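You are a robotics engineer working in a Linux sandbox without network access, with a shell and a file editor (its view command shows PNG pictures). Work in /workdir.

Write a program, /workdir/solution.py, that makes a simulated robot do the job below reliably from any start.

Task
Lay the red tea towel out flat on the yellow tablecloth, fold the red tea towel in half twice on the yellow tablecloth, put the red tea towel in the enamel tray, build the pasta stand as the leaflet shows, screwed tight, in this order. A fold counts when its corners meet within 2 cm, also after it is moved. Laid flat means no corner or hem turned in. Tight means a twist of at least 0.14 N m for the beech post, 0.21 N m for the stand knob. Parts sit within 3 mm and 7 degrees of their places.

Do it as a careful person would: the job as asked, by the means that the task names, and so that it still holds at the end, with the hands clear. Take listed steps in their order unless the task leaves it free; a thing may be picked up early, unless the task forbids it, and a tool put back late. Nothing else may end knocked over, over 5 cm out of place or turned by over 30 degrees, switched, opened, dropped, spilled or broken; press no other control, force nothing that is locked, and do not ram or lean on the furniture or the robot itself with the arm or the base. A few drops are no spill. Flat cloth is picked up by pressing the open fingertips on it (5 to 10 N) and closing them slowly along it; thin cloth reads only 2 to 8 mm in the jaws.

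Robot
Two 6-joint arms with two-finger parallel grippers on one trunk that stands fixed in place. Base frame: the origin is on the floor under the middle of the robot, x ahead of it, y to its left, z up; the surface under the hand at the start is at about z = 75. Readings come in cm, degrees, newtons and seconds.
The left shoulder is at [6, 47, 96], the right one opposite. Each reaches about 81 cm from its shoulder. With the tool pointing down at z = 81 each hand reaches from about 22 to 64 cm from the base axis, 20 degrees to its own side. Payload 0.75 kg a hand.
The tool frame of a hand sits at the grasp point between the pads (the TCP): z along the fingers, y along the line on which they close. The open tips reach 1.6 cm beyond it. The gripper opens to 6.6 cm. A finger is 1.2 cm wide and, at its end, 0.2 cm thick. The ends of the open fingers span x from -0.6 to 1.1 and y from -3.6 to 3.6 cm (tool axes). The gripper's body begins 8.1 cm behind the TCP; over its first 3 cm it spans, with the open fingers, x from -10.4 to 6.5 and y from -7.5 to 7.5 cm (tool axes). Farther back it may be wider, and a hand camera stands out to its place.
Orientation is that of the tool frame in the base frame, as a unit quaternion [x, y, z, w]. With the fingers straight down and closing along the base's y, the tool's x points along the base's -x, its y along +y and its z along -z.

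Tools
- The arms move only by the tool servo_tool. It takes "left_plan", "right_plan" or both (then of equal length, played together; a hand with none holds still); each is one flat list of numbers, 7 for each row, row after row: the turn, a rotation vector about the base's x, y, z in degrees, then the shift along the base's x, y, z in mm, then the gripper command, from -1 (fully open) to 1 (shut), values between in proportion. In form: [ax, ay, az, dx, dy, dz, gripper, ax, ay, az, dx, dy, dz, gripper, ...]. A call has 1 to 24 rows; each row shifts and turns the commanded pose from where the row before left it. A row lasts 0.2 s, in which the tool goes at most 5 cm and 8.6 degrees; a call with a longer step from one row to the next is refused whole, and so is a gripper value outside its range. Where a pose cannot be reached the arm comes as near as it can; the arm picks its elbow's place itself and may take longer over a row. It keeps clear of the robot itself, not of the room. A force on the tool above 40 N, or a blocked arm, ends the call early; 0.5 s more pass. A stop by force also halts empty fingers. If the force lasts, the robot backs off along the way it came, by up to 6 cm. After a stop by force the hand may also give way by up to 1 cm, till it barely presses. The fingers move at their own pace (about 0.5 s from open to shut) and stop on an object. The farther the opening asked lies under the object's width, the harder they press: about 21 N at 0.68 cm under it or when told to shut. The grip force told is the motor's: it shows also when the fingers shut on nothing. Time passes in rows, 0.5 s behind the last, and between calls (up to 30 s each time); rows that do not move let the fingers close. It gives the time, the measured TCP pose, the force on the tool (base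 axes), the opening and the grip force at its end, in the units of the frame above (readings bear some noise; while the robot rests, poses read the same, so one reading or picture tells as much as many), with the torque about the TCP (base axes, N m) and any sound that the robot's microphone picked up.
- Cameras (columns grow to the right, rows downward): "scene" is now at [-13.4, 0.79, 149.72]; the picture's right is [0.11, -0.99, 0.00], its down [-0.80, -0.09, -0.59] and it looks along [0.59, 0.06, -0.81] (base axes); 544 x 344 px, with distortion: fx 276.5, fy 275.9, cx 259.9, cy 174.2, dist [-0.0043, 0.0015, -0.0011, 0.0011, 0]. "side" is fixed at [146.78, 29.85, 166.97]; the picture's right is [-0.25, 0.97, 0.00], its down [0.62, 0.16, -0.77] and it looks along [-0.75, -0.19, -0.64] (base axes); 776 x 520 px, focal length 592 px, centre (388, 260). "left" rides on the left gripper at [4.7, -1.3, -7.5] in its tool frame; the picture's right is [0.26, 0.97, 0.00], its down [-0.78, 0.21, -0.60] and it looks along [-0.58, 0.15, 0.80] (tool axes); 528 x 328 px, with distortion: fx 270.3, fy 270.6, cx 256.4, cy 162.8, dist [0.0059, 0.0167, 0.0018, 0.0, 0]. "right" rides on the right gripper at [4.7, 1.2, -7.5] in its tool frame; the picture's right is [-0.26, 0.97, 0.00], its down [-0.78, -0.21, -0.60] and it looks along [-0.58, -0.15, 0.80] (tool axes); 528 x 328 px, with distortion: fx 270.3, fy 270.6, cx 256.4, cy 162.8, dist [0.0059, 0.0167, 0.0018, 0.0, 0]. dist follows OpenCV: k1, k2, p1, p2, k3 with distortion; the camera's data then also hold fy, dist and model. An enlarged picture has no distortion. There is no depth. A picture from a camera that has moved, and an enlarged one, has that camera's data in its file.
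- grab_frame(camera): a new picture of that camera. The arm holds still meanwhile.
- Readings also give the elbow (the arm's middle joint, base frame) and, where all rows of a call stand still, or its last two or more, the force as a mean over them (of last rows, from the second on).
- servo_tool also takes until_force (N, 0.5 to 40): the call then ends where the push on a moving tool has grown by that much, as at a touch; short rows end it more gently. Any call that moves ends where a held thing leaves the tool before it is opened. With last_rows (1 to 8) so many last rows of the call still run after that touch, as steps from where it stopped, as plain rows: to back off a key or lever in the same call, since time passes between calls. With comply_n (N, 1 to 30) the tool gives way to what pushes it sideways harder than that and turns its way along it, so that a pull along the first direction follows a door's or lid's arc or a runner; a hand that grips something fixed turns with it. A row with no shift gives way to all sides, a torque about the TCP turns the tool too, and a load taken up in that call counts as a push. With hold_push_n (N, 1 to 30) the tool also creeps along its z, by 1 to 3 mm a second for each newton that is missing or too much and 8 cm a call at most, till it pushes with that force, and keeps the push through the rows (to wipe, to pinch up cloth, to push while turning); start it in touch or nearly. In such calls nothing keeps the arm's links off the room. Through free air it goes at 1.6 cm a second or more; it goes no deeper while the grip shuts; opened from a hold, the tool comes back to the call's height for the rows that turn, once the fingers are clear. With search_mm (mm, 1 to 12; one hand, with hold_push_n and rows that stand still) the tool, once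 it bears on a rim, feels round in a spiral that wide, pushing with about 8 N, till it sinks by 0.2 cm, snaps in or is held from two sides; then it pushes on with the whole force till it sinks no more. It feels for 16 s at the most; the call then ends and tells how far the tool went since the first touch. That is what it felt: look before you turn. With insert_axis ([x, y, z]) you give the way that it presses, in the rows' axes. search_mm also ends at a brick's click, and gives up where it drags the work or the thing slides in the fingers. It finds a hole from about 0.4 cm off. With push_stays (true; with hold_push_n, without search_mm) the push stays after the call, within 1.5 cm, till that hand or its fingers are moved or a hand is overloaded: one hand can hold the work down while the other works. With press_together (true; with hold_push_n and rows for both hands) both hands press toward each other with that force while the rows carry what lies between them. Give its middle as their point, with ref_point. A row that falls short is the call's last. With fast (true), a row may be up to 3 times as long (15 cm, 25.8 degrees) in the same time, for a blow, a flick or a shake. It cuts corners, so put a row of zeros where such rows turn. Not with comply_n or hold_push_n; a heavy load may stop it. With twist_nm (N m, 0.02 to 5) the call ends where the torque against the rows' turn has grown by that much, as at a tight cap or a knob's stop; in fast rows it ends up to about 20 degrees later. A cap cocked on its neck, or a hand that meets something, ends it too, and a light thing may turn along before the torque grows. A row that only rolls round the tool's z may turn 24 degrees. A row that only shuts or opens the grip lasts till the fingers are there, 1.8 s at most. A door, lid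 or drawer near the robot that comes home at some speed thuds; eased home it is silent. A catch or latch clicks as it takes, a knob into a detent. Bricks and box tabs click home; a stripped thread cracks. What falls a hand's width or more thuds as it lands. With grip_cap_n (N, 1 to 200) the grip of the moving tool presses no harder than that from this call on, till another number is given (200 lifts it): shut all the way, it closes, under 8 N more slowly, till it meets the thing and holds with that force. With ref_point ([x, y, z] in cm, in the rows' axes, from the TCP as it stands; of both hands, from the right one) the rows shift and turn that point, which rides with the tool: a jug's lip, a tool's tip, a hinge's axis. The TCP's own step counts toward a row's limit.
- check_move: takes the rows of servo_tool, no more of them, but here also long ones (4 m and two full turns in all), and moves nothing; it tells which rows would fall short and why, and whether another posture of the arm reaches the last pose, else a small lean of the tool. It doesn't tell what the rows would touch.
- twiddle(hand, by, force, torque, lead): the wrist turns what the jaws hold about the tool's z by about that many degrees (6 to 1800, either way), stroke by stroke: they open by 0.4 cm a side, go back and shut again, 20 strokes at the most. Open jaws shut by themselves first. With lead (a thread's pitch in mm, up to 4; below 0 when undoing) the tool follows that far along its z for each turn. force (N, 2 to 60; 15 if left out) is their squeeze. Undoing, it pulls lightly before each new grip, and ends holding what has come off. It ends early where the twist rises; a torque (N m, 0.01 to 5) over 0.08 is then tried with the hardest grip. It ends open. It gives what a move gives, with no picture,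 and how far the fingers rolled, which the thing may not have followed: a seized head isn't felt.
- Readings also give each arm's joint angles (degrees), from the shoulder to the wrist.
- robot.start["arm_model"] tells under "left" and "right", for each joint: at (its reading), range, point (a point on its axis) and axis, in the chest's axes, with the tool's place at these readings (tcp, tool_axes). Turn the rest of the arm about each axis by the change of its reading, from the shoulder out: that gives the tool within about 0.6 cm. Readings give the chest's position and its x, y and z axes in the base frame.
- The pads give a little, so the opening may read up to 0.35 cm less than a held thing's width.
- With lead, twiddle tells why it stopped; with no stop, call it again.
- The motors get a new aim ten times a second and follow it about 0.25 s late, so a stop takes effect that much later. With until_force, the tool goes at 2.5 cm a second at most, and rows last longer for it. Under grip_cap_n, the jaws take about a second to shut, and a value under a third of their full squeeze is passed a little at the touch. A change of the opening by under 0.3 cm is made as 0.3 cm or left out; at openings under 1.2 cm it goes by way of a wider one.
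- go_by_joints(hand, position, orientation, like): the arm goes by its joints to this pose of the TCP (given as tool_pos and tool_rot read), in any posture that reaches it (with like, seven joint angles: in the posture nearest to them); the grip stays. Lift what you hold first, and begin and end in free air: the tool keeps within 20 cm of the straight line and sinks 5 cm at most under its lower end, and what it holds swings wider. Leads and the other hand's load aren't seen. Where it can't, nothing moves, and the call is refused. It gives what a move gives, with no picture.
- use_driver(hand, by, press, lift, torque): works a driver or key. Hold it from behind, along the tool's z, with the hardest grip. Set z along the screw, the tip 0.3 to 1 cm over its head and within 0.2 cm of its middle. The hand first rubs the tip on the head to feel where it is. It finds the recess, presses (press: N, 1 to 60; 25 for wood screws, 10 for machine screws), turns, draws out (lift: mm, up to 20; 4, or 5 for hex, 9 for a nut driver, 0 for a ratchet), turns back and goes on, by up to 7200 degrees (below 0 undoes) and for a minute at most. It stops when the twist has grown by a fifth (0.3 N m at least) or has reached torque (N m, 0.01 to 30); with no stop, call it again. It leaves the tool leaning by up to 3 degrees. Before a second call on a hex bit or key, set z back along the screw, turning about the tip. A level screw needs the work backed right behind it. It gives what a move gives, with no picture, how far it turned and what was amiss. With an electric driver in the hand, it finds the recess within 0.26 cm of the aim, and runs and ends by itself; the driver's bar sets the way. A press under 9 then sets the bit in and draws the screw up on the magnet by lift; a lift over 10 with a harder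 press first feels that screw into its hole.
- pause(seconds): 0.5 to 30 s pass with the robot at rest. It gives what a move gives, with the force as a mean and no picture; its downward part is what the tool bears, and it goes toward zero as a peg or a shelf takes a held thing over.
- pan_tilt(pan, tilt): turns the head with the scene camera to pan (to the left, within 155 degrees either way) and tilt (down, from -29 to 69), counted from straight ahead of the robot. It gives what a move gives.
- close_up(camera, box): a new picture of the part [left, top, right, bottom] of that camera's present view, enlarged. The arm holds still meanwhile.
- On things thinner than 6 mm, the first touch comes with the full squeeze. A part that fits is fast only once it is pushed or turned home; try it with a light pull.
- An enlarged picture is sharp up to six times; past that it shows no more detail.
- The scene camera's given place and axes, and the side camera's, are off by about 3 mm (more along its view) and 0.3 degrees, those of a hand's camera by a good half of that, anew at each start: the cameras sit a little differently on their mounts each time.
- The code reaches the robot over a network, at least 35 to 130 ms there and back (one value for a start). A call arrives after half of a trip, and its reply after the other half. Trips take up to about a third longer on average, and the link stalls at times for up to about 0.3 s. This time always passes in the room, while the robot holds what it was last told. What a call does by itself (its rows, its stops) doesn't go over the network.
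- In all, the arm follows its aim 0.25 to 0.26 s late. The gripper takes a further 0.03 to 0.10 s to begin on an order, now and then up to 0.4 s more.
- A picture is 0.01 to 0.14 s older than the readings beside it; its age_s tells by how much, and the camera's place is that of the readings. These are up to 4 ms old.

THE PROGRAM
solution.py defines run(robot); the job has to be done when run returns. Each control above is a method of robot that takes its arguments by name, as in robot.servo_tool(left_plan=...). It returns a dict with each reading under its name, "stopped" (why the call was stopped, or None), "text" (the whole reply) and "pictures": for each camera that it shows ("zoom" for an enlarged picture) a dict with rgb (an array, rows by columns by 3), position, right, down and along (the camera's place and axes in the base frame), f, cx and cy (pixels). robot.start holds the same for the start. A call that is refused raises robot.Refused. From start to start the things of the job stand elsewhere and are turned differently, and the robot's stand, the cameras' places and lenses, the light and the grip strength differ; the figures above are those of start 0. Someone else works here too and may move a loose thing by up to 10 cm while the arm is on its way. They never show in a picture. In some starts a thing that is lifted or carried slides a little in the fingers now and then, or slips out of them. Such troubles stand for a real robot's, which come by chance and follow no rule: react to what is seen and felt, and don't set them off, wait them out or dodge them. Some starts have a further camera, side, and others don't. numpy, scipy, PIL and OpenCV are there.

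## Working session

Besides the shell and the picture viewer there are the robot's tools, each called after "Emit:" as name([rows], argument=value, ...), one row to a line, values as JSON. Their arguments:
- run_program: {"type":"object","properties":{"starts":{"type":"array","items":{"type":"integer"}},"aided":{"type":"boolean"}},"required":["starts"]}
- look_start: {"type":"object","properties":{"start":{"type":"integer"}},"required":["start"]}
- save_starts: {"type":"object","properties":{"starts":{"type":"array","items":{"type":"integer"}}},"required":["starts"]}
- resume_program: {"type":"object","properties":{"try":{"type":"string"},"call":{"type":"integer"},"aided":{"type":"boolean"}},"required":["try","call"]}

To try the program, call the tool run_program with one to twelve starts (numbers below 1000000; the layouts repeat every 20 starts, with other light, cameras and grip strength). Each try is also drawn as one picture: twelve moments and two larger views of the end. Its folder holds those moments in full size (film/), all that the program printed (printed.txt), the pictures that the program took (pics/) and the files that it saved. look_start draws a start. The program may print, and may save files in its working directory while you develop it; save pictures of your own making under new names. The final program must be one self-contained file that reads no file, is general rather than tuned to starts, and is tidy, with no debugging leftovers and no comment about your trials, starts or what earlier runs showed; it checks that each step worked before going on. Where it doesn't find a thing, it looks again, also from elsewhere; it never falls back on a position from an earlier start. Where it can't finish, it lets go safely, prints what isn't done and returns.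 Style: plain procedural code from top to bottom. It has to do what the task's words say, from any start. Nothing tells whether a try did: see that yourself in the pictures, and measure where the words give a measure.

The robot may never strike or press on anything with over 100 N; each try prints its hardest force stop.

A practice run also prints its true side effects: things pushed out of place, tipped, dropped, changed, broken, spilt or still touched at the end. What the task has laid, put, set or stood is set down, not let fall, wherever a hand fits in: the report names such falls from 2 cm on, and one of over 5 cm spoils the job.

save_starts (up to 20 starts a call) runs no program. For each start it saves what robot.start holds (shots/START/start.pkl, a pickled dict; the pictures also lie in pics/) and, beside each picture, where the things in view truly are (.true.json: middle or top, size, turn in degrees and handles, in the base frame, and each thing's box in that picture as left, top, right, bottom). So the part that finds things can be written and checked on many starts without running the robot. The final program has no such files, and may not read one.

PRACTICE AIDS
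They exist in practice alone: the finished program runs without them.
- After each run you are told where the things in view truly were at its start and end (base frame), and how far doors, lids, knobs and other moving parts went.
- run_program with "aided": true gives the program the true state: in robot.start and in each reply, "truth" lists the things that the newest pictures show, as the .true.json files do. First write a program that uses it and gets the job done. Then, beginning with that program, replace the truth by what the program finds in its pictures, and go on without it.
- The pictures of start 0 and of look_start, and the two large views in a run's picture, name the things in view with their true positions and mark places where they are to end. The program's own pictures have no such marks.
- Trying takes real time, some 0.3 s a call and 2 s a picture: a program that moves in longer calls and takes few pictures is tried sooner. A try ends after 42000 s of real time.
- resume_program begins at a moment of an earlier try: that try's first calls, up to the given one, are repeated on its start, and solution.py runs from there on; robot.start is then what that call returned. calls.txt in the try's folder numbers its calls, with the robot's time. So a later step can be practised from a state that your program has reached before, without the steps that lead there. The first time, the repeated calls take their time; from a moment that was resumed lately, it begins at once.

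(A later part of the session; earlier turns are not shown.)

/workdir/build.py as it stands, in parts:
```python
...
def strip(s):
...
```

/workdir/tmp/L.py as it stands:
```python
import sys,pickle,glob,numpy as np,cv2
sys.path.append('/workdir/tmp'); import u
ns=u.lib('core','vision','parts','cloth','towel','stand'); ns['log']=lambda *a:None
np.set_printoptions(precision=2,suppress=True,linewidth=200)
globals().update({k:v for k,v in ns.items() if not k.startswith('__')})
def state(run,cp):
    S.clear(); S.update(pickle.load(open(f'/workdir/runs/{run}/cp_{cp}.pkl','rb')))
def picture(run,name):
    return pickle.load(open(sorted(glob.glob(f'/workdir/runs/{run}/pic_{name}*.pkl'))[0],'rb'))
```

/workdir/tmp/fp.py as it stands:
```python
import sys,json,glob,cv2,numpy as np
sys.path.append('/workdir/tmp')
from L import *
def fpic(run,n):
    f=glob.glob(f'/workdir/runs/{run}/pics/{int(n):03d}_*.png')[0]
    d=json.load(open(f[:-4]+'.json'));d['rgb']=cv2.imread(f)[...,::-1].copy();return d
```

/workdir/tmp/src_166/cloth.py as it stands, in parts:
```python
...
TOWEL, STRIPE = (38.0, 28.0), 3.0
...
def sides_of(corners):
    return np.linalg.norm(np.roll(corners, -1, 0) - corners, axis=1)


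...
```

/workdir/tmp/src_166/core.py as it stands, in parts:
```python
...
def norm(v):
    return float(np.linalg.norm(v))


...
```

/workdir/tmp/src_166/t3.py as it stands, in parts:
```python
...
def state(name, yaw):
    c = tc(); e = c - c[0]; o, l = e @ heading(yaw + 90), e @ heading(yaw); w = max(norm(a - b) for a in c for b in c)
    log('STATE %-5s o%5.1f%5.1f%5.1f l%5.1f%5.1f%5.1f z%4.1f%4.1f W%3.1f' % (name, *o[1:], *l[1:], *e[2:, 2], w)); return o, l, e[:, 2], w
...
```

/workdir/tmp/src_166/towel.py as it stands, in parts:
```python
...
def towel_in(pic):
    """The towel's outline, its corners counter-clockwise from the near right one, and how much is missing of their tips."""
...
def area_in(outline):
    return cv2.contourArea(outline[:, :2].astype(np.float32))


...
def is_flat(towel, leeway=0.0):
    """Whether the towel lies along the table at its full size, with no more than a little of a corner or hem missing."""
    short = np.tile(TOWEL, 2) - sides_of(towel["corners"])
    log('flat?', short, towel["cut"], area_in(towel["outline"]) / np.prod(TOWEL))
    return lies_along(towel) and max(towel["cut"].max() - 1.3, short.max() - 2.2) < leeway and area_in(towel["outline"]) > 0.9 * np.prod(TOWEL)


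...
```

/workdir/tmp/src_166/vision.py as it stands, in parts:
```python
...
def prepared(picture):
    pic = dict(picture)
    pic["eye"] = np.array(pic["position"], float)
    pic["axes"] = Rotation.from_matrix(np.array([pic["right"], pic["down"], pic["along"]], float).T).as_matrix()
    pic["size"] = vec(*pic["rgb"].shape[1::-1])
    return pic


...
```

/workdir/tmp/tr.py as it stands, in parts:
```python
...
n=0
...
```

View /workdir/tmp/m.png

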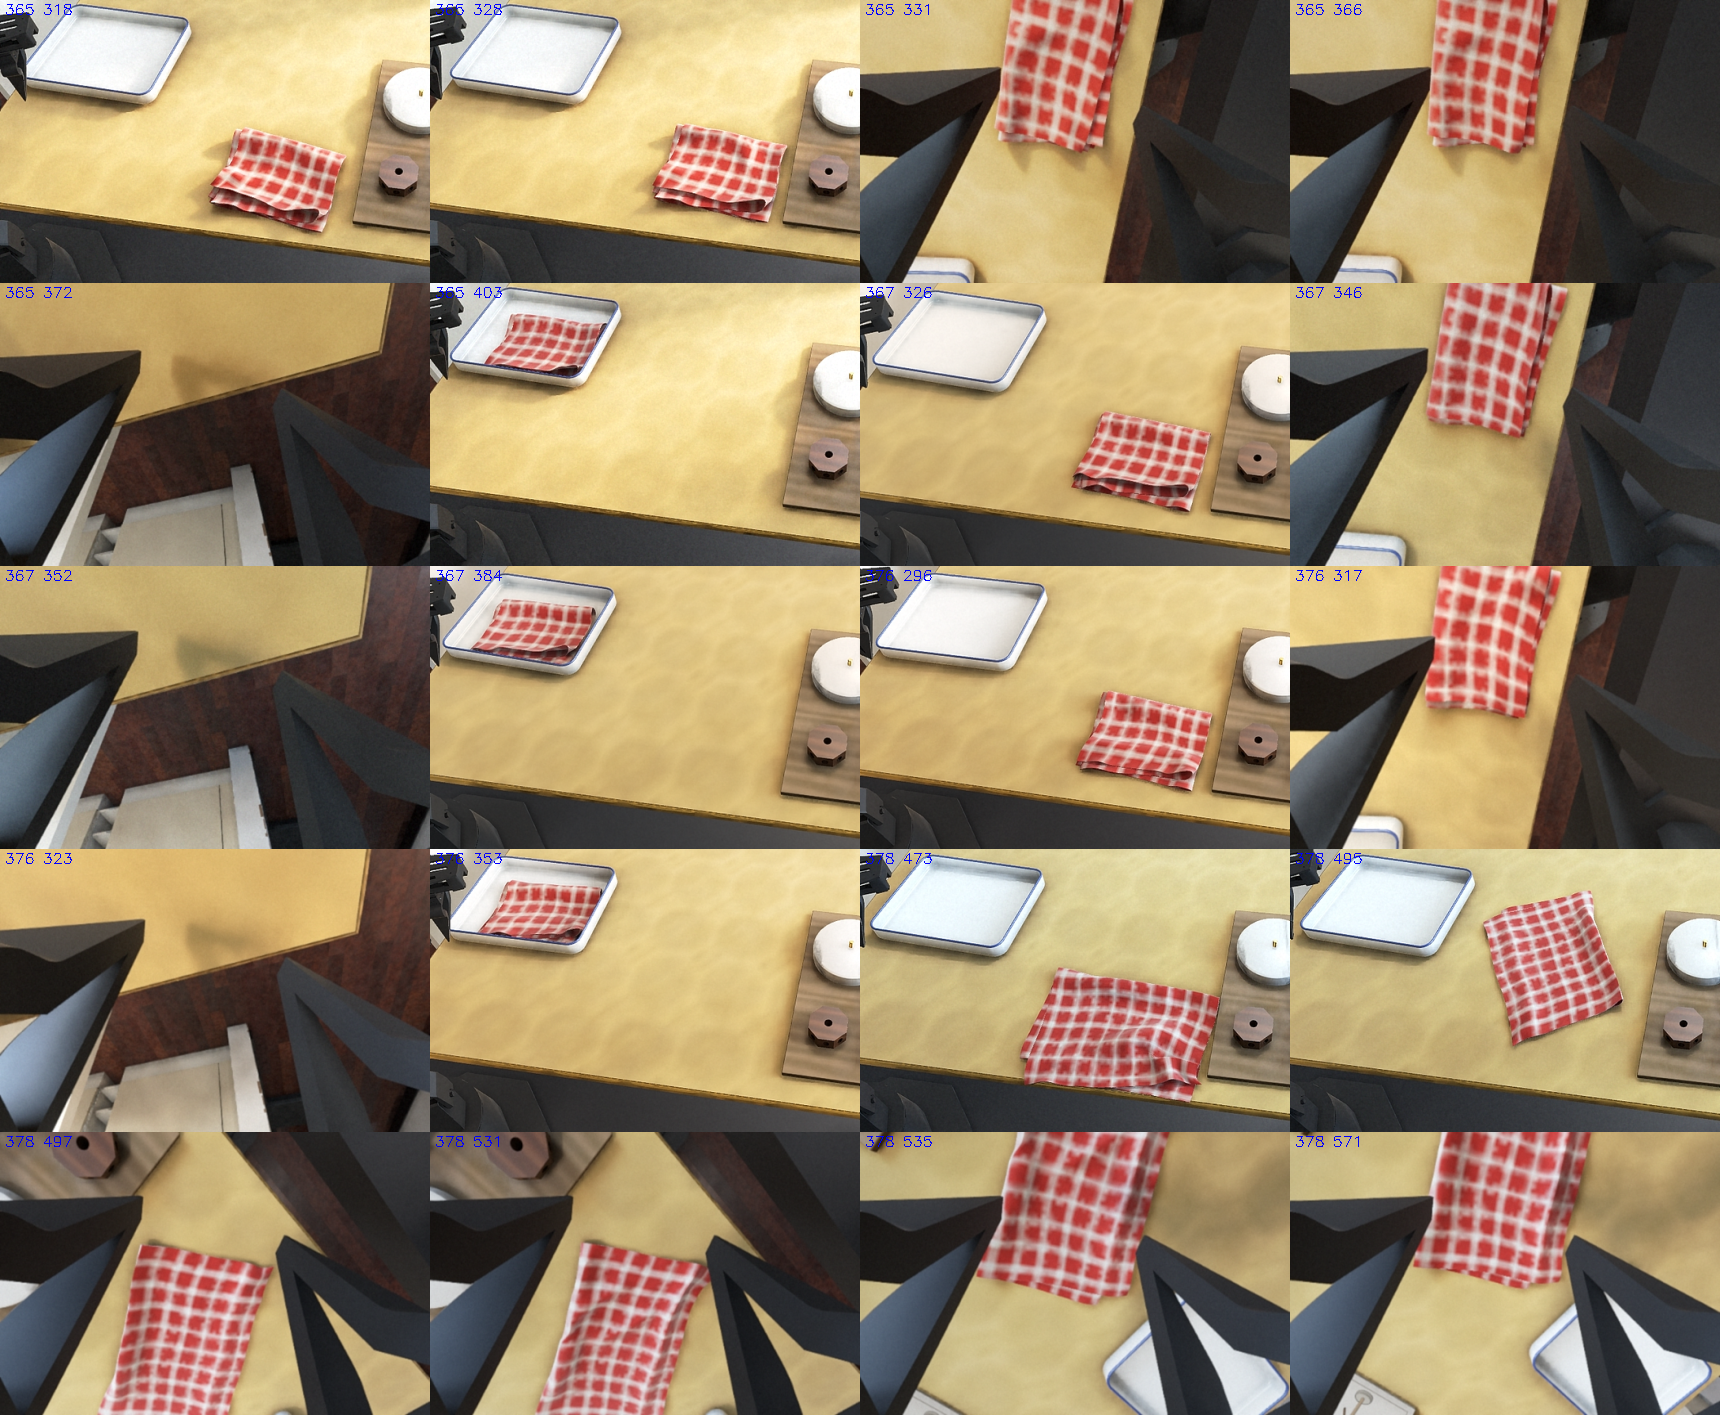

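```bash
cd /workdir && cat tmp/w2.py; sed -n 1,72p src/x.py | cut -c1-260; grep -n "drawn2" runs/165_start343/log.txt | head -2; awk '/checkpoint drawn2/,/checkpoint towel/' runs/165_start343/log.txt | grep -v "exact\|bear\|vacated" | cut -c1-210 | head -50
```

```text
# w2.py RUN..: one block per start: fold1 swings, fold1 result, fold2 grips, fold2 swings, result, end in the packet's frame
import sys,glob,re,numpy as np
def nums(s): return np.array([float(x) for x in re.findall(r'-?\d+\.?\d*(?:e[-+]\d+)?',s)])
f=lambda a:'/'.join('%.1f'%x for x in a)
for run in sys.argv[1:]:
  for d in sorted(glob.glob(f'/workdir/runs/{run}_start*')):
    sw={1:[],2:[]};ov={1:[],2:[]};fold=1;g=[];end=None;yaw=0;cl=''
    for l in open(d+'/log.txt'):
        if 'checkpoint towel' in l: break
        t=l.split('] ',1)[-1].strip()
        if 'checkpoint flat' in t: sw={1:[],2:[]};ov={1:[],2:[]};fold=1;g=[]
        if 'checkpoint even1' in t: fold=2
        if t.startswith('SWING'): n=nums(t); sw[fold].append(f(n[:2])+'>'+f(n[4:6]))
        elif t.startswith('OVERLAP'): ov[fold].append(nums(t)[1:])
        elif t.startswith('pinched left'): g.append(f([float(x) for x in re.findall(r' o([\d.]+)',t)][::-1]))
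        elif 'STEPPED' in t: g.append('step')
        elif t.startswith('clamped left'): cl=re.findall(r' o([\d.]+)',t)[0]
        elif t.startswith('tray [') : yaw=nums(t)[-1]
        elif t.startswith('in ') and '|' in t:
            c=nums(t)[:12].reshape(4,3); a=np.radians(yaw); R=np.array([[np.cos(a),-np.sin(a),0],[np.sin(a),np.cos(a),0],[0,0,1]])
            e=(c-c[0])@R; end='W%.1f '%max(np.linalg.norm(p-q) for p in c for q in c)+' '.join('(%.1f %.1f %.1f)'%(-p[1],-p[0],p[2]) for p in e[1:])
    print(d.split('start')[-1],'grips',*g,'| F1',*sw[1])
    o=ov[1]
    if len(o)>=4: print('    f1 seen short/over, true short/side:',' | '.join(f(x[:2])+' '+f([x[3]-x[2],x[5]-x[4]]) for x in o[1::2]),' F2',*sw[2])
    if ov[2]: print('    f2',' | '.join(f(x[:2])+' in '+f(x[3:6]-x[2])+' sd '+f(x[7:10]-x[6]) for x in (ov[2][0],ov[2][-1])),'clamp',cl,'END',end)
OFF = vec(0.4, 0.25, 0)
def tc():
    t = truth('tea towel'); c = np.array(t['own_corners'])[[1, 2, 3, 0]] + OFF
    return c
def tw(name, seen=None, side=False):
    if side: sv(name)
    try:
        t = truth('tea towel'); c = tc()
        log(name, *[' '.join(f'{v:.1f}' for v in p) + ' |' for p in c], 'open', t['lies_open'], 'top', t['top_z'], '' if seen is None else 'seen ' + ' '.join('-' if p is None else '(%.1f %.1f)' % tuple((p[0] if isinstance(p, tuple) else p)[:2]) for p in seen))
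    except Exception as e: log(name, 'no truth', seen)
def errs(name, pairs=((0, 1), (3, 2), (0, 3), (1, 2), (0, 2), (1, 3))):
    t = tc(); log('   ERR', name, *[f"{a}{b}:{np.linalg.norm(t[a] - t[b]):.1f}({(t[a] - t[b])[0]:.1f},{(t[a] - t[b])[1]:.1f})" for a, b in pairs])
def sv(name):
    if not S.get('noside'):
        try: dump(f"pic_{S['calls']+1:04d}_{name}_s", call('close_up', camera='side', box=[330, 130, 690, 371])['pictures']['zoom']['rgb'])
        except Exception as e: log(e)
def hs(name=''):
    log('   ', name, *[f"{h} {tips(h).round(1)} t{np.degrees(pose(h)[1][2, 1]):.2f} o{S['opening'][h]} F{S['force'][h].round(1)}" for h in S.get('hs', HANDS)])
def fresh(robot):
    old = pickle.loads(zlib.decompress(base64.b64decode(STATE)))
    setup(robot); mount_cameras(robot.start)
    for k in ('errors', 'mount', 'parts'): S[k] = old[k]
    follow(lines({'left': [(shoulder('left') + vec(27, 12, 3), tool(20))], 'right': [(shoulder('right') + vec(22, 33, 3), tool(50))]}, 4.5)); point_head(8, 50)
def again(robot, calls):
    # resume at any call: calibration from the stored state, readings from robot.start
    resume(robot); note(robot.start); S['calls'] = calls
    for h in HANDS:
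        S['slack'][h] = np.zeros(6); S['grip'][h] = 0 if S['opening'][h] < 1.5 else S['opening'][h]
def tp(name):
    if name == 'rod':
        h = truth('hub'); rods = [o for o in S['truth'] if 'rod' in o['name'] and o['centre'][2] > 80]
        return h and log('   rods', *[f"{bearing(vec(*o['centre']) - h['centre']):.0f}:{ROD + FACE - apart(o['centre'], h['centre']):.2f}/{o['tilt']}" for o in rods])
    for o in S['truth']:
        if name in o['name']: log('   true', o['name'], np.array(o['centre']) + OFF, {k: v for k, v in o.items() if k not in ('name', 'centre', 'size', 'box')})
def sz(name, p, r=15):
    try:
        c = prepared(call('grab_frame', camera='side')['pictures']['side']) if 'side' not in S['lens'] else S['lens']['side']
        S['lens']['side'] = c; u = project(c, p); w = max(r * c['f'] / norm(p - c['eye']), 44)
        dump(f"pic_{S['calls']+1:04d}_{name}_s", call('close_up', camera='side', box=[int(u[0] - 1.49 * w), int(u[1] - w), int(u[0] + 1.49 * w), int(u[1] + w)])['pictures']['zoom']['rgb'])
    except Exception as e: log(e)
def text(r): log('   |', ' '.join(l for l in r['text'].split('\n') if not any(k in l for k in ('_tool_', 'elbow', 'joint', 'chest', 'head pan', 'time_s', 'right_')))[:600])
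def errs(name):
    t = tc(); d = {(a, b): t[a] - t[b] for a, b in ((0, 1), (3, 2), (0, 3), (1, 2), (0, 2), (1, 3))}
    d = {k: v for k, v in d.items() if norm(v) < 12}; w = max([norm(v) for v in d.values()] + [0]); name += " W%.1f" % w; d = {k: v for k, v in d.items() if len(d) < 6 or k[0] == 0}
    if d: log('   ERR', name, *[f"{a}{b}:{norm(v):.1f}({v[0]:.1f},{v[1]:.1f},{v[2]:.1f})" for (a, b), v in d.items()])
def film(*names):
    global tw
    tw0 = tw
    def tw(name, *a):
        tw0(name, *a)
        if name in names: look('scene', box_corners((18, 42), (11, 47), (TABLE - 3, TABLE + 3)))
import os
try: START = int(os.getcwd().split('start')[-1])
except ValueError: START = 0
def peek(on):
    if on: look('left')
def views(corner, yaw):
    # the corner stack from two sides
    for a in (-50, -110):
        R = tool(yaw + a); p = at_height(corner, TABLE + 6.5) + 0.0 * heading(yaw + a)
        travel({'left': fingertips('left', p, 5, yaw + a, 0)}, TABLE + 7, opening=OPEN); look('left'); tw('before')
_run = run
def run(robot):
    try: _run(robot)
    except Exception as e: log('CRASH', traceback.format_exc() if 'time limit' not in str(e) else e); print('CRASH', str(e)[:80])
_tp = tp
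def tp(name):
    _tp(name)
    if name in ('rod', 'knob'):
        try:
            t = [truth(n)['yaw'] for n in ('foot', 'post', 'hub', 'knob')]; log('   TURNS', *[round(wrap(b - a)) for a, b in zip(t, t[1:])])
        except Exception as e: log('   TURNS ?', repr(e)[:40], truth('knob') and list(truth('knob')))
219:[517#298 1014] checkpoint drawn2
[517#298 1014] checkpoint drawn2
[517#299 1014] seen 28.1 34.0 75.1 | 28.0 33.5 75.7 | 42.7 30.4 87.1 | 43.1 31.9 83.7 | open 0.34 top 87.1 seen (23.9 15.5) (52.5 16.2) (49.6 34.8) (27.5 32.3)
[517#299 1014]     drawn left [42.8 27.9 83.8] t0.24 o0.29 F[ 4.3 -2.1 -2.4] right [42.9 14.3 84.3] t-17.80 o1.07 F[-3.3 -5.3 -0.4]
[517#299 1014] drawn 28.1 34.0 75.1 | 28.0 33.5 75.7 | 42.7 30.4 87.1 | 43.1 31.9 83.7 | open 0.34 top 87.1 
[517#299 1014]    ERR drawn W3.8 01:0.9(0.1,0.6,-0.6) 32:3.8(0.4,1.6,-3.4)
[517#299 1014] near [23.95 15.37 28.06 33.67] span 13.64
[522#302 1036] SWING [7.66 7.66] edge [0.02 0.06] excess [1.02 0.67] along [6.29 6.28] 0.0
[527#304 1056] SWING [8.31 8.32] edge [ 0.04 -0.01] excess [0.61 0.65] along [5.69 5.54] 0.0
[532#306 1077] SWING [8.91 9.06] edge [ 0.01 -0.02] excess [0.09 0.46] along [5.08 5.2 ] 0.02
[537#307 1102]     low left [32.3 29.4 76.6] t8.54 o0.29 F[ 0.4 -0.8  5.8] right [28.4 16.3 76.5] t8.47 o1.07 F[1.6 3.5 3.6]
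[537#307 1102] low 28.1 34.0 75.1 | 28.0 33.5 75.8 | 33.3 31.8 80.1 | 34.4 32.4 76.4 | open 0.26 top 80.1 
[544#311 1116] seen 28.1 34.0 75.1 | 28.0 33.5 75.3 | 26.9 33.5 75.5 | 29.8 34.0 77.3 | open 0.28 top 78.2 seen (23.9 15.6) (37.8 13.1) (41.9 32.0) (27.4 34.3)
[544#311 1116]    ERR released W3.4 01:0.5(0.1,0.5,-0.2) 03:2.8(-1.7,0.1,-2.2) 02:1.4(1.2,0.6,-0.4)
[544#311 1116] checkpoint released
[552#316 1135]    ERR pressed W3.5 01:0.5(0.1,0.5,-0.2) 03:2.8(-1.8,0.1,-2.2) 02:1.4(1.2,0.6,-0.4)
[556#317 1158]     slid left [25.2 29.5 75.3] t10.18 o0.0 F[ 7.  -1.4  7.5] right [25.6 16.  75.6] t11.02 o0.0 F[6.1 5.8 6.9]
[556#317 1158] slid 22.2 32.4 68.7 | 20.8 31.8 68.7 | 20.4 31.9 68.4 | 19.4 33.1 70.6 | open 0.17 top 76.9 
[560#318 1178]     slid left [38.8 29.9 75.3] t0.88 o0.0 F[-4.9  1.7  7.3] right [37.8 15.8 75.7] t0.79 o0.0 F[-6.7 -7.9  6.3]
[560#318 1178] slid 28.8 33.2 75.1 | 28.8 32.8 75.3 | 27.9 32.5 75.5 | 30.1 33.8 77.1 | open 0.27 top 77.9 
[561#319 1183] checkpoint fold2
[565#321 1187] seen 28.8 33.2 75.1 | 28.8 32.6 75.3 | 27.9 32.5 75.5 | 30.2 33.6 77.2 | open 0.28 top 77.9 seen (27.1 14.3) (41.0 13.5) (43.0 32.1) (28.4 34.1)
[565#321 1187] packet [15.03 19.62]
[565#321 1187]    ERR now W3.1 01:0.6(0.0,0.6,-0.2) 03:2.6(-1.4,-0.4,-2.1) 02:1.2(0.9,0.7,-0.4)
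[565#322 1188] seen 28.8 33.2 75.1 | 28.8 32.6 75.3 | 27.9 32.5 75.5 | 30.2 33.6 77.2 | open 0.28 top 77.9 seen (27.1 14.2) (41.0 13.5) (43.0 32.2) (28.3 33.9)
[569#324 1192] layers 2 short  1.1 over  0.6
[569#324 1192] OVERLAP 2 short  1.1 over  0.6 in [0.9 0.9 0.  2.3] side [0.5 1.1 1.2 0. ] z [0.1 0.3 0.5 2.2] W3.1
[571#326 1195] edge off left 0.12 95
[574#328 1199]     down left [30.7 30.9 75.6] t-5.16 o4.99 F[ 0.4 -1.8  3.1] right [ 27.8 -12.1  93.3] t-0.78 o0.0 F[3.1 5.3 0. ]
[576#329 1205]     pressed left [30.8 30.9 75.3] t-5.09 o4.99 F[-1.6  0.2 12.3] right [ 27.8 -12.1  93.3] t-0.78 o0.0 F[ 3.5  5.5 -0.3]
[578#333 1217]    ERR JOGGED W2.8 01:0.6(0.1,0.6,-0.2) 03:2.3(-0.8,-0.3,-2.1) 02:1.2(1.0,0.7,-0.2)
[586#336 1229]     pat left [30.2 31.8 76.2] t0.06 o0.0 F[ 2.8 -2.7 -0.2] right [ 27.8 -12.1  93.3] t-0.78 o0.0 F[ 3.5  5.5 -0.4]
[589#338 1238]     pat left [29.5 32.5 76.4] t-0.02 o0.0 F[ 0.5 -1.   2.4] right [ 27.8 -12.1  93.3] t-0.78 o0.0 F[ 3.4  5.4 -0.6]
[590#339 1242]    ERR PATTED W2.6 01:0.6(0.1,0.6,-0.2) 03:2.0(-0.6,-0.4,-1.9) 02:1.2(1.0,0.7,-0.2)
[597#342 1249] layers 2 short  0.4 over  0.0
[597#342 1249] OVERLAP 2 short  0.4 over  0.0 in [ 0.7  0.6 -0.3  1.3] side [ 0.2  0.8  0.9 -0.3] z [0.1 0.3 0.3 2. ] W2.6
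[597#342 1249] checkpoint even2
[600#344 1253] rim 0.17
[600#344 1253] tray (array([54.2 , 61.28, 75.  ]), np.float64(87.0))
[606#348 1259] SIDE 77.2 77.3
[608#350 1261] seen 29.0 33.4 75.1 | 28.9 32.8 75.3 | 28.0 32.6 75.3 | 29.6 33.8 77.0 | open 0.28 top 77.9 seen (27.4 14.5) (40.9 13.6) (42.9 32.3) (28.3 33.1)
[608#350 1261] overhang 77.3 tip [29.85 32.98 75.  ] yaw 83 [-0.71 47.44  0.  ]
[608#350 1261] seen 29.0 33.4 75.1 | 28.9 32.8 75.3 | 28.0 32.6 75.3 | 29.6 33.8 77.0 | open 0.28 top 77.9 
[621#356 1296]     stroked left [32.7 51.2 75.4] t-1.10 o0.0 F[-4.1 -3.2  6.7] right [ 27.8 -12.1  93.3] t-0.78 o0.0 F[ 3.7  5.4 -0.5]
[628#358 1322]     stroked left [32.4 75.7 75.8] t0.19 o0.0 F[-2.9 -5.2  6.9] right [ 27.8 -12.1  93.3] t-0.78 o0.0 F[2.9 5.2 0.2]
[633#361 1330] overhang 77.3 tip [32.37 80.78 75.  ] yaw 58 [-1.08  0.3   0.  ]
[633#361 1330] seen 31.3 79.2 71.9 | 31.0 80.0 73.5 | 30.1 80.2 73.6 | 31.7 81.0 74.8 | open 0.27 top 77.9 
[637#362 1335] yaw 44
[637#362 1335]     before left [27.2 79.  74.5] t-53.46 o6.61 F[-0.8 -3.6  3.4] right [ 27.8 -12.1  93.3] t-0.78 o0.0 F[ 3.3  5.6 -0.4]
[637#363 1335] before 31.3 79.2 71.9 | 31.0 80.0 73.5 | 30.1 80.2 73.6 | 31.7 81.0 74.8 | open 0.27 top 77.9 
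[641#365 1342]     round left [33.2 78.  74.8] t-53.64 o6.61 F[-0.2 -1.1 -3.6] right [ 27.8 -12.1  93.3] t-0.78 o0.0 F[ 2.9  5.9 -0.5]
```

```bash
cd /workdir && cat > tmp/lat.py <<'EOF'
import sys,glob,re,numpy as np
def nums(s): return np.array([float(x) for x in re.findall(r'-?\d+\.?\d*(?:e[-+]\d+)?',s)])
f=lambda a:' '.join('%4.1f'%x for x in a)
rows=[]
for run in sys.argv[1:]:
  for d in sorted(glob.glob(f'/workdir/runs/{run}_start*')):
    on=False;r={}
    for l in open(d+'/log.txt'):
        t=l.split('] ',1)[-1].strip()
        if 'checkpoint towel' in t: break
        if 'checkpoint drawn2' in t: on=True;r={}
        if not on: continue
        if t.startswith('near '): n=nums(t);v=np.r_[n[2:4]-n[:2],0];r['w']=np.linalg.norm(v);v/=r['w'];r['span']=n[4]
        elif t.startswith('drawn left'): r['dl']=nums(t)[:3]
        elif t.startswith('drawn ') : r['dc']=nums(t)[:12].reshape(4,3)
        elif t.startswith('low left'): r['hl']=nums(t)[:3]; r['hr']=nums(t.split('right')[1])[:3]
        elif t.startswith('low '): r['low']=nums(t)[:12].reshape(4,3)
        elif t.startswith('seen ') and 'low' in r and 'rel' not in r: r['rel']=nums(t)[:12].reshape(4,3)
        elif t.startswith('OVERLAP'): x=nums(t)[1:]; r.setdefault('o1',x[7:10]-x[6]); r['o2']=x[7:10]-x[6]
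        elif t.startswith('tray [') : yaw=nums(t)[-1]
        elif t.startswith('in ') and '|' in t:
            c=nums(t)[:12].reshape(4,3); a=np.radians(yaw); R=np.array([[np.cos(a),-np.sin(a),0],[np.sin(a),np.cos(a),0],[0,0,1]])
            e=(c-c[0])@R; r['end']=-e[1:,0]; r['W']=max(np.linalg.norm(p-q) for p in c for q in c)
    if 'end' in r:
        s=lambda c:(c[0]-c[1:])@v
        row=np.r_[r['w'],r['span'],(r['low'][0]-r['hl'])@v,(r['low'][0]-r['hr'])@v,s(r['low']),s(r['rel']),r['o1'],r['o2'],r['end'],r['W']];rows.append(row)
        print(d[-3:],f(row[:4]),'| low',f(row[4:7]),'| rel',f(row[7:10]),'| f2',f(row[10:13]),'| ev',f(row[13:16]),'| end',f(row[16:]))
a=np.array(rows);np.set_printoptions(precision=2,suppress=True,linewidth=200)
print(np.median(a,0));print(a.std(0));print(np.corrcoef(a.T)[17])
EOF
python3 tmp/lat.py 164 165
```

```text
320 18.4 13.7  4.7 18.4 | low  0.4  2.5  1.4 | rel  0.2  1.7  1.5 | f2  0.3  1.9  0.9 | ev  0.3  1.7  1.0 | end  0.5  2.3  1.3  2.4
321 18.4 13.5  3.2 16.8 | low  0.2  0.9 -0.2 | rel  0.2  1.0 -0.9 | f2  0.2  1.1 -0.6 | ev  0.2  2.2 -0.1 | end  0.5  2.0  0.3  2.4
327 18.6 13.5  3.9 17.5 | low -0.2  1.2 -0.3 | rel -0.3  0.9 -0.4 | f2 -0.1  0.9 -1.0 | ev  0.1  1.2 -0.3 | end -0.7  0.7 -0.8  1.9
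332 18.8 13.4  3.1 16.6 | low  0.1  2.2 -0.2 | rel  0.1  0.8 -0.8 | f2  0.1  0.9 -0.8 | ev  0.1  0.8 -0.6 | end  0.1  0.8 -0.5  1.7
333 19.8 12.6 -1.6 10.8 | low -5.2 -2.4 -4.1 | rel -5.1 -4.8 -5.3 | f2 -4.8 -4.7 -5.1 | ev -4.6 -4.7 -5.4 | end -1.1  0.4 -2.2  6.5
334 18.2 13.4  4.1 17.4 | low  0.3  1.4  0.8 | rel  0.2  1.5 -0.6 | f2  0.1  1.1 -1.1 | ev  0.1  0.7 -1.0 | end -1.9 -0.6 -2.4  3.0
335 17.6 13.4  4.1 17.5 | low  0.5  1.2  0.1 | rel  0.5  0.6 -0.2 | f2  0.5  0.5 -0.8 | ev  0.4  0.4 -0.6 | end  0.7  0.9  0.2  1.1
336 18.2 12.6  3.8 16.5 | low  0.5  1.2 -0.6 | rel  0.5  1.1 -0.3 | f2  0.5  1.1 -0.9 | ev  0.5  1.1 -0.3 | end  0.5  1.3  0.2  1.6
337 18.9 13.1  3.0 16.3 | low -0.2 -0.4 -0.1 | rel -0.3 -0.1  0.1 | f2  0.0  0.1 -0.4 | ev -0.2  0.1 -0.6 | end  0.1  0.7 -0.0  2.1
338 18.7 13.1  3.8 16.9 | low -0.5  0.5 -0.5 | rel -0.3 -0.0 -0.8 | f2 -0.4 -0.2 -1.2 | ev -0.3 -0.2 -1.1 | end -0.0 -0.0 -1.0  1.4
339 18.7 13.7  3.8 17.5 | low  0.2  1.8 -0.0 | rel  0.2  1.1 -0.2 | f2  0.4  1.2 -0.8 | ev  0.3  1.1 -0.5 | end  0.5  1.0 -0.2  1.4
340 18.5 12.7  3.7 16.6 | low  0.7  1.4  0.3 | rel  0.7  1.5  0.0 | f2  0.6  1.1 -0.3 | ev  0.5  1.0 -0.4 | end  0.6  1.5  0.0  2.2
341 18.8 13.4  3.4 16.6 | low -0.2  0.8  0.3 | rel -0.0  0.6 -0.4 | f2 -0.1  0.2 -0.7 | ev  0.0  0.3 -0.6 | end  0.2  0.7 -0.1  1.8
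343 18.8 13.6  3.6 17.2 | low  0.5  1.0  0.2 | rel  0.5  0.8 -0.4 | f2  0.6  0.7 -0.5 | ev  0.6  0.7 -0.5 | end  0.7  1.2 -0.3  1.8
344 17.9 13.1  4.8 18.0 | low  0.4  1.3 -0.0 | rel  0.4  0.9 -0.3 | f2  0.4  0.8 -0.8 | ev  0.4  0.8 -0.5 | end  0.3  1.0 -0.3  1.6
345 18.5 13.0  4.0 16.8 | low  0.1  1.1  0.7 | rel  0.1  0.6  0.2 | f2 -0.1  0.3 -0.4 | ev -0.1  0.1 -0.1 | end  0.2  0.5  0.2  1.2
346 18.5 13.8  3.9 17.5 | low  0.3  1.9  0.6 | rel  0.3  0.5  0.1 | f2  0.1  0.3 -0.7 | ev  0.1  0.3 -0.7 | end  0.3  0.7 -0.2  1.4
352 18.0 13.3  5.0 18.2 | low -0.3  2.0  0.8 | rel -0.2  1.2  0.4 | f2 -0.3  1.3  0.2 | ev -0.2  1.3  0.2 | end  0.4  2.0  1.2  2.6
353 17.4 13.0  4.7 17.6 | low -0.2  1.5  0.5 | rel -0.2  0.8  0.4 | f2 -0.4  0.7 -0.7 | ev -0.3  0.6 -0.3 | end  0.5  2.0  0.7  2.2
354 18.3 12.9  4.5 17.3 | low  0.3  1.3  0.2 | rel  0.3  0.9  0.2 | f2  0.2  0.9 -0.1 | ev  0.1  0.7 -0.3 | end  0.3  1.3  0.4  1.5
357 18.6 13.2  4.1 17.3 | low -0.2  1.4  0.4 | rel -0.2  0.4 -0.4 | f2 -0.4  0.2 -1.0 | ev -0.3  0.2 -0.6 | end -0.0  0.6 -0.3  1.6
358 18.4 13.4  4.0 17.3 | low  0.6  1.4  0.4 | rel  0.6  1.0  0.0 | f2  0.5  1.0 -0.5 | ev  0.5  1.0 -0.1 | end  0.6  1.6  0.2  2.0
[18.5  13.37  3.93 17.3   0.19  1.28  0.17  0.17  0.85 -0.26  0.1   0.85 -0.7   0.1   0.7  -0.5   0.29  0.95 -0.08  1.8 ]
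[0.49 0.35 1.28 1.44 1.17 0.96 1.02 1.14 1.25 1.2  1.08 1.23 1.05 1.02 1.26 1.12 0.62 0.69 0.86 1.08]
[-0.39  0.07  0.3   0.29  0.24  0.36  0.27  0.23  0.32  0.4   0.25  0.4   0.46  0.25  0.45  0.46  0.7   1.    0.83 -0.06]
```

```bash
cd /workdir/tmp && cat > q1.py <<'EOF'
from fp import *
state('165_start343','flat'); ns['tw']=lambda *a:None
for run,nn in (('363',(75,124,173)),('371',(75,123,175,222,278)),('375',(74,130,178,213)),('378',(101,146,181,257,265,378)),('360',(73,122,157,201)),('361',()),):
    for n in nn:
        t=towel_in(prepared(fpic('166_start'+run,n)))
        print(run,n,np.tile(TOWEL,2)-sides_of(t['corners']),t['cut'],round(area_in(t['outline'])/np.prod(TOWEL),2),is_flat(t))
EOF
python3 q1.py; cd ..; grep -H "flat?" runs/16[45]_start*/log.txt | sed 's/runs.//;s/.log.txt//' | cut -c1-140
```

```text
363 75 [ 0.57 12.13  5.7  11.53] [0.2  0.98 0.31 0.52] 0.5 False
363 124 [0.28 0.09 2.94 1.07] [0.43 0.25 0.19 0.33] 0.93 False
363 173 [0.82 0.07 1.09 0.7 ] [1.02 0.27 0.11 0.08] 0.95 True
371 75 [ 1.21 11.81  6.39 14.44] [0.83 0.56 0.49 0.44] 0.45 False
371 123 [0.74 0.56 3.41 8.84] [0.6  0.28 0.35 0.06] 0.78 False
371 175 [0.81 0.56 2.82 2.37] [1.29 0.4  0.19 0.29] 0.91 False
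371 222 [ 1.17 -0.04  1.46  3.18] [1.03 0.34 0.35 0.19] 0.9 False
371 278 [1.29 0.5  1.57 0.89] [1.04 0.11 0.18 0.18] 0.93 True
375 74 [ 0.23 11.98  6.01 11.25] [0.32 0.76 0.46 0.52] 0.5 False
375 130 [ 0.34 -0.04  2.39  4.26] [0.32 0.35 0.14 0.16] 0.9 False
375 178 [ 0.65 -0.08  2.16  3.43] [1.11 0.36 0.22 0.13] 0.92 False
375 213 [ 0.13 -0.23  0.67  0.35] [0.43 0.36 0.24 0.48] 0.96 True
378 101 [ 0.03 11.59  6.33 11.42] [0.32 0.81 0.3  0.38] 0.51 False
378 146 [ 0.23 -0.1   2.39  3.29] [0.07 0.38 0.15 0.45] 0.92 False
378 181 [0.18 1.68 5.87 4.07] [0.08 0.21 9.   0.24] 0.86 False
378 257 [0.77 0.67 2.76 0.94] [0.82 0.19 0.21 0.12] 0.95 False
378 265 [0.6  0.71 2.76 0.35] [0.81 0.23 0.24 0.09] 0.96 False
378 378 [0.79 0.11 0.87 1.02] [0.4  0.3  0.38 0.38] 0.94 True
360 73 [ 0.23 12.04  6.41 11.21] [0.36 1.33 0.3  0.52] 0.5 False
360 122 [0.34 0.04 2.13 4.22] [0.45 0.39 0.1  0.18] 0.9 False
360 157 [ 0.55 -0.07  3.5   6.05] [0.1  0.36 0.11 0.45] 0.9 False
360 201 [ 0.77 -0.02  3.85  4.43] [0.2  0.15 0.1  0.16] 0.9 False
164_start320:[111#59 143] flat? [ 0.45 11.11  6.77 11.48] [0.28 0.97 0.47 0.75] 0.5
164_start320:[182#100 304] flat? [ 0.47 -0.04  2.18  2.35] [0.38 0.25 0.23 0.31] 0.92
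164_start320:[182#101 305] flat? [0.39 0.09 2.18 2.39] [0.42 0.18 0.19 0.27] 0.92
164_start320:[235#130 436] flat? [0.77 0.01 1.72 1.3 ] [0.22 0.33 0.26 0.11] 0.94
164_start321:[112#63 135] flat? [ 1.12 12.08  6.63 11.3 ] [0.52 0.55 0.14 0.39] 0.49
164_start321:[183#105 310] flat? [0.95 0.11 1.27 1.55] [0.03 0.46 0.3  0.07] 0.93
164_start323:[109#59 141] flat? [ 0.56 11.39  6.21 11.41] [0.28 1.15 0.36 0.46] 0.5
164_start323:[182#102 324] flat? [ 0.78 -0.09  2.63  4.97] [0.17 0.45 0.08 0.09] 0.9
164_start323:[182#103 325] flat? [ 0.73 -0.17  2.63  4.97] [0.16 0.45 0.15 0.09] 0.9
164_start323:[246#141 496] flat? [ 0.75 -0.11  1.01  1.14] [0.39 0.22 0.21 0.29] 0.95
164_start323:[1191#613 3036] flat? [ 4.43 -0.1   7.94  1.08] [3.29 0.25 1.05 0.82] 0.82
164_start323:[1191#614 3037] flat? [ 4.43 -0.15  8.    1.08] [3.34 0.25 1.06 0.82] 0.82
164_start323:[1272#663 3223] flat? [ 1.61 -0.15  0.8   1.03] [1.48 0.22 1.04 0.19] 0.93
164_start323:[1272#664 3223] flat? [ 1.59 -0.14  0.87  1.03] [1.48 0.24 1.01 0.17] 0.93
164_start323:[1382#731 3447] flat? [ 3.84 -0.01  0.53  0.75] [9.   0.33 1.09 0.42] 0.94
164_start323:[1382#732 3448] flat? [ 3.84 -0.01  0.49  0.78] [9.   0.33 1.09 0.4 ] 0.94
164_start323:[1403#745 3501] flat? [ 4.59 -0.36  1.46  4.35] [0.07 0.35 1.2  0.84] 0.87
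164_start323:[1528#820 3722] flat? [ 3.24 -0.31  0.35  0.32] [2.01 0.38 0.94 0.49] 0.94
164_start323:[1528#821 3723] flat? [ 3.24 -0.32  0.45  0.39] [2.01 0.39 0.93 0.39] 0.94
164_start323:[1747#935 4224] flat? [1.18 0.58 0.95 0.85] [1.59 0.36 0.58 0.32] 0.92
164_start323:[1747#936 4225] flat? [1.19 0.55 0.95 0.89] [1.59 0.38 0.57 0.27] 0.92
164_start323:[1826#986 4366] flat? [3.72 0.04 0.98 0.84] [2.12 0.37 0.71 0.44] 0.93
164_start323:[1826#987 4367] flat? [ 3.72 -0.    0.94  0.82] [2.12 0.37 0.75 0.51] 0.93
164_start323:[1907#1034 4566] flat? [ 1.36 -0.07  0.86  1.07] [1.52 0.24 1.07 0.76] 0.93
164_start323:[1907#1035 4567] flat? [ 1.3  -0.1   0.9   1.11] [1.56 0.26 1.06 0.75] 0.93
164_start323:[1985#1083 4750] flat? [ 4.49 -0.13  0.68  0.29] [9.   0.42 0.84 0.46] 0.94
164_start323:[1985#1084 4751] flat? [ 4.49 -0.01  0.82  0.27] [9.   0.39 0.77 0.55] 0.94
164_start327:[110#63 140] flat? [ 0.77 11.87  6.67 14.24] [0.67 1.05 0.51 0.39] 0.45
164_start327:[181#104 309] flat? [1.06 2.2  8.48 4.54] [0.19 0.19 9.   0.66] 0.76
164_start327:[181#105 310] flat? [1.14 2.21 8.25 4.5 ] [0.19 0.17 9.   0.76] 0.76
164_start327:[267#157 537] flat? [ 1.81  0.62  2.25 -0.5 ] [1.09 0.1  0.18 2.  ] 0.91
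164_start327:[267#158 538] flat? [ 1.86  0.78  2.16 -0.47] [1.05 0.11 0.07 1.96] 0.91
164_start327:[339#202 729] flat? [1.03 0.15 1.64 0.99] [0.48 0.43 0.2  0.61] 0.93
164_start332:[112#61 146] flat? [ 0.59 11.91  5.86 11.47] [0.4  0.59 0.45 0.41] 0.5
164_start332:[149#83 239] flat? [ 5.44 10.8  10.73  8.51] [0.56 0.52 0.7  0.22] 0.48
164_start332:[216#124 412] flat? [ 0.49 -0.17  0.96  0.56] [0.64 0.38 0.1  0.09] 0.96
164_start333:[107#64 138] flat? [ 0.98 12.07  6.69 14.06] [0.79 0.04 0.56 0.11] 0.46
164_start333:[151#88 252] flat? [ 5.45 10.8  10.55  5.3 ] [0.66 0.7  1.04 9.  ] 0.47
164_start333:[233#137 429] flat? [ 1.02  0.59  0.46 -0.09] [0.31 0.19 0.13 0.63] 0.96
164_start334:[114#63 144] flat? [ 1.02 13.12  6.01 11.6 ] [0.43 0.58 0.26 0.89] 0.48
164_start334:[184#103 311] flat? [1.07 0.18 3.21 4.51] [0.4  0.26 0.19 0.36] 0.86
164_start334:[184#104 311] flat? [1.06 0.16 3.17 4.55] [0.38 0.26 0.2  0.39] 0.86
164_start334:[239#134 456] flat? [0.95 0.25 3.45 4.38] [0.46 0.32 0.13 0.13] 0.89
164_start334:[239#135 456] flat? [0.96 0.21 3.51 4.37] [0.43 0.32 0.18 0.15] 0.89
164_start334:[310#174 666] flat? [1.41 8.07 0.86 1.73] [0.48 0.11 1.41 0.49] 0.8
164_start334:[310#175 667] flat? [1.27 7.9  0.87 1.76] [0.52 0.29 1.43 0.48] 0.8
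164_start334:[415#238 930] flat? [1.03 0.21 1.74 0.99] [0.53 0.43 0.1  0.09] 0.93
164_start335:[108#62 138] flat? [ 1.31 12.83  5.99 11.46] [0.52 0.53 0.45 0.52] 0.49
164_start335:[148#86 234] flat? [ 4.88 12.18  7.94  7.1 ] [0.23 0.49 0.38 1.85] 0.52
164_start335:[220#126 440] flat? [8.16 9.64 8.62 5.24] [0.32 0.1  0.32 0.91] 0.56
164_start335:[280#159 611] flat? [7.42 8.77 7.04 5.51] [0.06 0.18 0.16 0.5 ] 0.65
164_start335:[352#200 830] flat? [1.05 0.3  1.01 1.14] [0.28 0.27 0.03 0.73] 0.93
164_start336:[126#69 160] flat? [ 1.19 11.3   6.6  13.66] [0.46 0.86 0.53 0.06] 0.47
164_start336:[203#115 351] flat? [0.68 0.26 1.25 0.72] [0.14 0.53 0.11 0.54] 0.95
164_start337:[108#60 136] flat? [ 0.98 11.64  6.78 13.86] [0.34 0.42 0.81 0.1 ] 0.46
164_start337:[210#121 350] flat? [0.49 0.2  1.1  0.47] [0.37 0.37 0.09 0.68] 0.95
164_start338:[136#83 176] flat? [ 0.91 12.06  6.36 11.52] [0.38 0.32 0.28 0.35] 0.5
164_start338:[209#125 345] flat? [0.64 3.13 5.58 4.33] [0.27 0.08 0.11 0.11] 0.83
164_start338:[209#126 345] flat? [0.61 3.15 5.57 4.31] [0.29 0.07 0.11 0.12] 0.83
164_start338:[289#173 534] flat? [1.02 0.02 1.46 0.79] [0.92 0.25 0.14 0.22] 0.95
164_start339:[109#60 142] flat? [ 0.27 11.85  6.58 11.11] [0.65 1.04 0.24 0.67] 0.5
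164_start339:[188#106 340] flat? [0.49 0.43 2.63 2.75] [0.26 0.39 0.07 0.02] 0.92
164_start339:[188#107 340] flat? [0.45 0.46 2.54 2.81] [0.26 0.42 0.1  0.05] 0.92
164_start339:[269#154 537] flat? [1.38 0.07 1.1  0.39] [1.1  0.28 0.02 0.2 ] 0.94
165_start340:[110#61 171] flat? [ 0.55 11.57  6.6  11.41] [0.55 0.73 0.25 0.63] 0.5
165_start340:[176#100 348] flat? [ 0.43 -0.1   2.44  2.31] [0.73 0.68 0.21 0.13] 0.93
165_start340:[176#101 348] flat? [0.44 0.02 2.4  2.31] [0.65 0.47 0.09 0.1 ] 0.93
165_start340:[240#140 477] flat? [ 0.7  -0.24  1.12  0.51] [0.14 0.48 0.2  0.96] 0.95
165_start340:[240#140 477] flat? [ 0.7  -0.24  1.12  0.51] [0.14 0.48 0.2  0.96] 0.95
165_start341:[127#69 188] flat? [ 0.29 11.59  6.2  11.24] [0.37 0.76 0.37 0.49] 0.5
165_start341:[204#115 389] flat? [ 0.55 -0.3   2.75  2.76] [0.72 0.45 0.12 0.37] 0.93
165_start341:[204#116 390] flat? [ 0.71 -0.11  2.67  2.81] [0.68 0.16 0.12 0.32] 0.93
165_start341:[272#154 519] flat? [ 0.81 -0.27  1.05  0.96] [0.35 0.21 0.24 0.4 ] 0.96
165_start341:[272#154 519] flat? [ 0.81 -0.27  1.05  0.96] [0.35 0.21 0.24 0.4 ] 0.96
165_start342:[113#61 174] flat? [ 0.71 12.07  6.69 14.48] [0.94 0.69 0.5  0.27] 0.45
165_start342:[218#122 441] flat? [ 1.15 -0.05  1.91  0.86] [0.37 0.5  0.26 0.36] 0.93
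165_start342:[218#122 441] flat? [ 1.15 -0.05  1.91  0.86] [0.37 0.5  0.26 0.36] 0.93
165_start343:[113#63 172] flat? [ 0.05 12.49  5.3  11.59] [0.19 1.34 0.37 0.55] 0.5
165_start343:[184#103 374] flat? [ 0.44 -0.06  1.69  2.87] [0.31 0.43 0.25 0.1 ] 0.93
165_start343:[184#104 375] flat? [ 0.44 -0.06  1.69  2.88] [0.28 0.43 0.25 0.12] 0.93
165_start343:[236#135 491] flat? [0.18 0.02 1.11 1.43] [0.21 0.6  0.17 0.31] 0.95
165_start343:[236#135 491] flat? [0.18 0.02 1.11 1.43] [0.21 0.6  0.17 0.31] 0.95
165_start344:[117#62 173] flat? [ 0.82 12.57  6.44 11.2 ] [0.41 1.1  0.34 0.84] 0.48
165_start344:[192#104 363] flat? [1.15 0.3  2.18 1.17] [0.43 0.38 0.11 0.19] 0.92
165_start344:[192#104 363] flat? [1.15 0.3  2.18 1.17] [0.43 0.38 0.11 0.19] 0.92
165_start345:[113#60 166] flat? [ 1.44 12.93  6.81 13.82] [0.29 2.9  0.36 0.21] 0.46
165_start345:[167#91 319] flat? [0.89 0.63 1.44 0.81] [0.26 0.43 0.12 0.57] 0.93
165_start345:[167#91 319] flat? [0.89 0.63 1.44 0.81] [0.26 0.43 0.12 0.57] 0.93
165_start346:[114#61 170] flat? [ 0.63 11.98  5.53 11.23] [0.5  0.43 0.51 0.55] 0.51
165_start346:[194#103 374] flat? [0.48 0.02 2.69 3.3 ] [0.2  0.15 0.06 0.32] 0.91
165_start346:[194#104 375] flat? [0.55 0.05 2.9  3.3 ] [0.15 0.12 0.07 0.34] 0.91
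165_start346:[252#136 509] flat? [ 0.32 -0.19  1.63  0.43] [0.61 0.02 0.04 0.38] 0.96
165_start346:[252#136 509] flat? [ 0.32 -0.19  1.63  0.43] [0.61 0.02 0.04 0.38] 0.96
165_start352:[114#59 167] flat? [ 1.05 12.1   6.05 11.49] [0.45 0.58 0.34 0.56] 0.49
165_start352:[209#117 418] flat? [ 0.57 -0.01  2.34  3.39] [0.29 0.45 0.18 0.44] 0.91
165_start352:[209#118 419] flat? [0.57 0.01 2.35 3.38] [0.29 0.44 0.17 0.43] 0.91
165_start352:[262#149 533] flat? [0.68 0.09 1.9  1.91] [0.44 0.33 0.17 0.08] 0.93
165_start352:[262#149 533] flat? [0.68 0.09 1.9  1.91] [0.44 0.33 0.17 0.08] 0.93
165_start353:[112#61 170] flat? [ 1.78 12.05  7.16 14.66] [0.48 0.35 0.39 0.51] 0.44
165_start353:[193#109 371] flat? [1.78 5.61 2.89 0.36] [0.06 0.21 3.08 1.34] 0.81
165_start353:[193#110 372] flat? [1.73 5.36 3.14 0.42] [0.07 0.23 2.87 1.28] 0.81
165_start353:[281#163 535] flat? [1.4  2.81 2.43 1.15] [0.93 0.18 0.06 0.19] 0.91
165_start353:[281#164 535] flat? [1.54 2.8  2.4  1.15] [0.88 0.19 0.04 0.2 ] 0.9
165_start353:[396#238 722] flat? [1.54 0.16 1.44 0.48] [1.16 0.13 0.42 0.68] 0.93
165_start353:[396#238 722] flat? [1.54 0.16 1.44 0.48] [1.16 0.13 0.42 0.68] 0.93
165_start354:[114#64 174] flat? [ 1.1  13.12  6.05 11.46] [0.42 0.54 0.32 0.6 ] 0.49
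165_start354:[179#101 355] flat? [0.88 0.75 1.46 1.23] [0.44 0.13 0.24 0.36] 0.92
165_start354:[179#101 355] flat? [0.88 0.75 1.46 1.23] [0.44 0.13 0.24 0.36] 0.92
165_start357:[128#69 195] flat? [ 0.82 11.39  7.19 14.02] [0.64 0.89 0.64 0.11] 0.45
165_start357:[219#120 409] flat? [0.63 0.46 1.49 0.81] [0.35 0.5  0.14 0.26] 0.93
165_start357:[219#120 409] flat? [0.63 0.46 1.49 0.81] [0.35 0.5  0.14 0.26] 0.93
165_start358:[147#83 219] flat? [ 0.92 12.22  6.35 11.4 ] [0.45 0.25 0.27 0.36] 0.5
165_start358:[225#125 410] flat? [0.43 1.42 5.27 4.35] [0.12 0.23 0.08 0.15] 0.84
165_start358:[225#126 410] flat? [0.44 1.41 5.28 4.32] [0.11 0.24 0.08 0.1 ] 0.84
165_start358:[281#157 531] flat? [ 0.29 -0.25  4.35  4.57] [0.08 0.33 0.46 0.11] 0.86
165_start358:[281#158 532] flat? [ 0.31 -0.25  4.33  4.53] [0.14 0.33 0.48 0.11] 0.86
165_start358:[350#195 663] flat? [ 0.16 -0.01  1.26  0.61] [0.46 0.18 0.05 0.22] 0.95
165_start358:[350#195 663] flat? [ 0.16 -0.01  1.26  0.61] [0.46 0.18 0.05 0.22] 0.95
```

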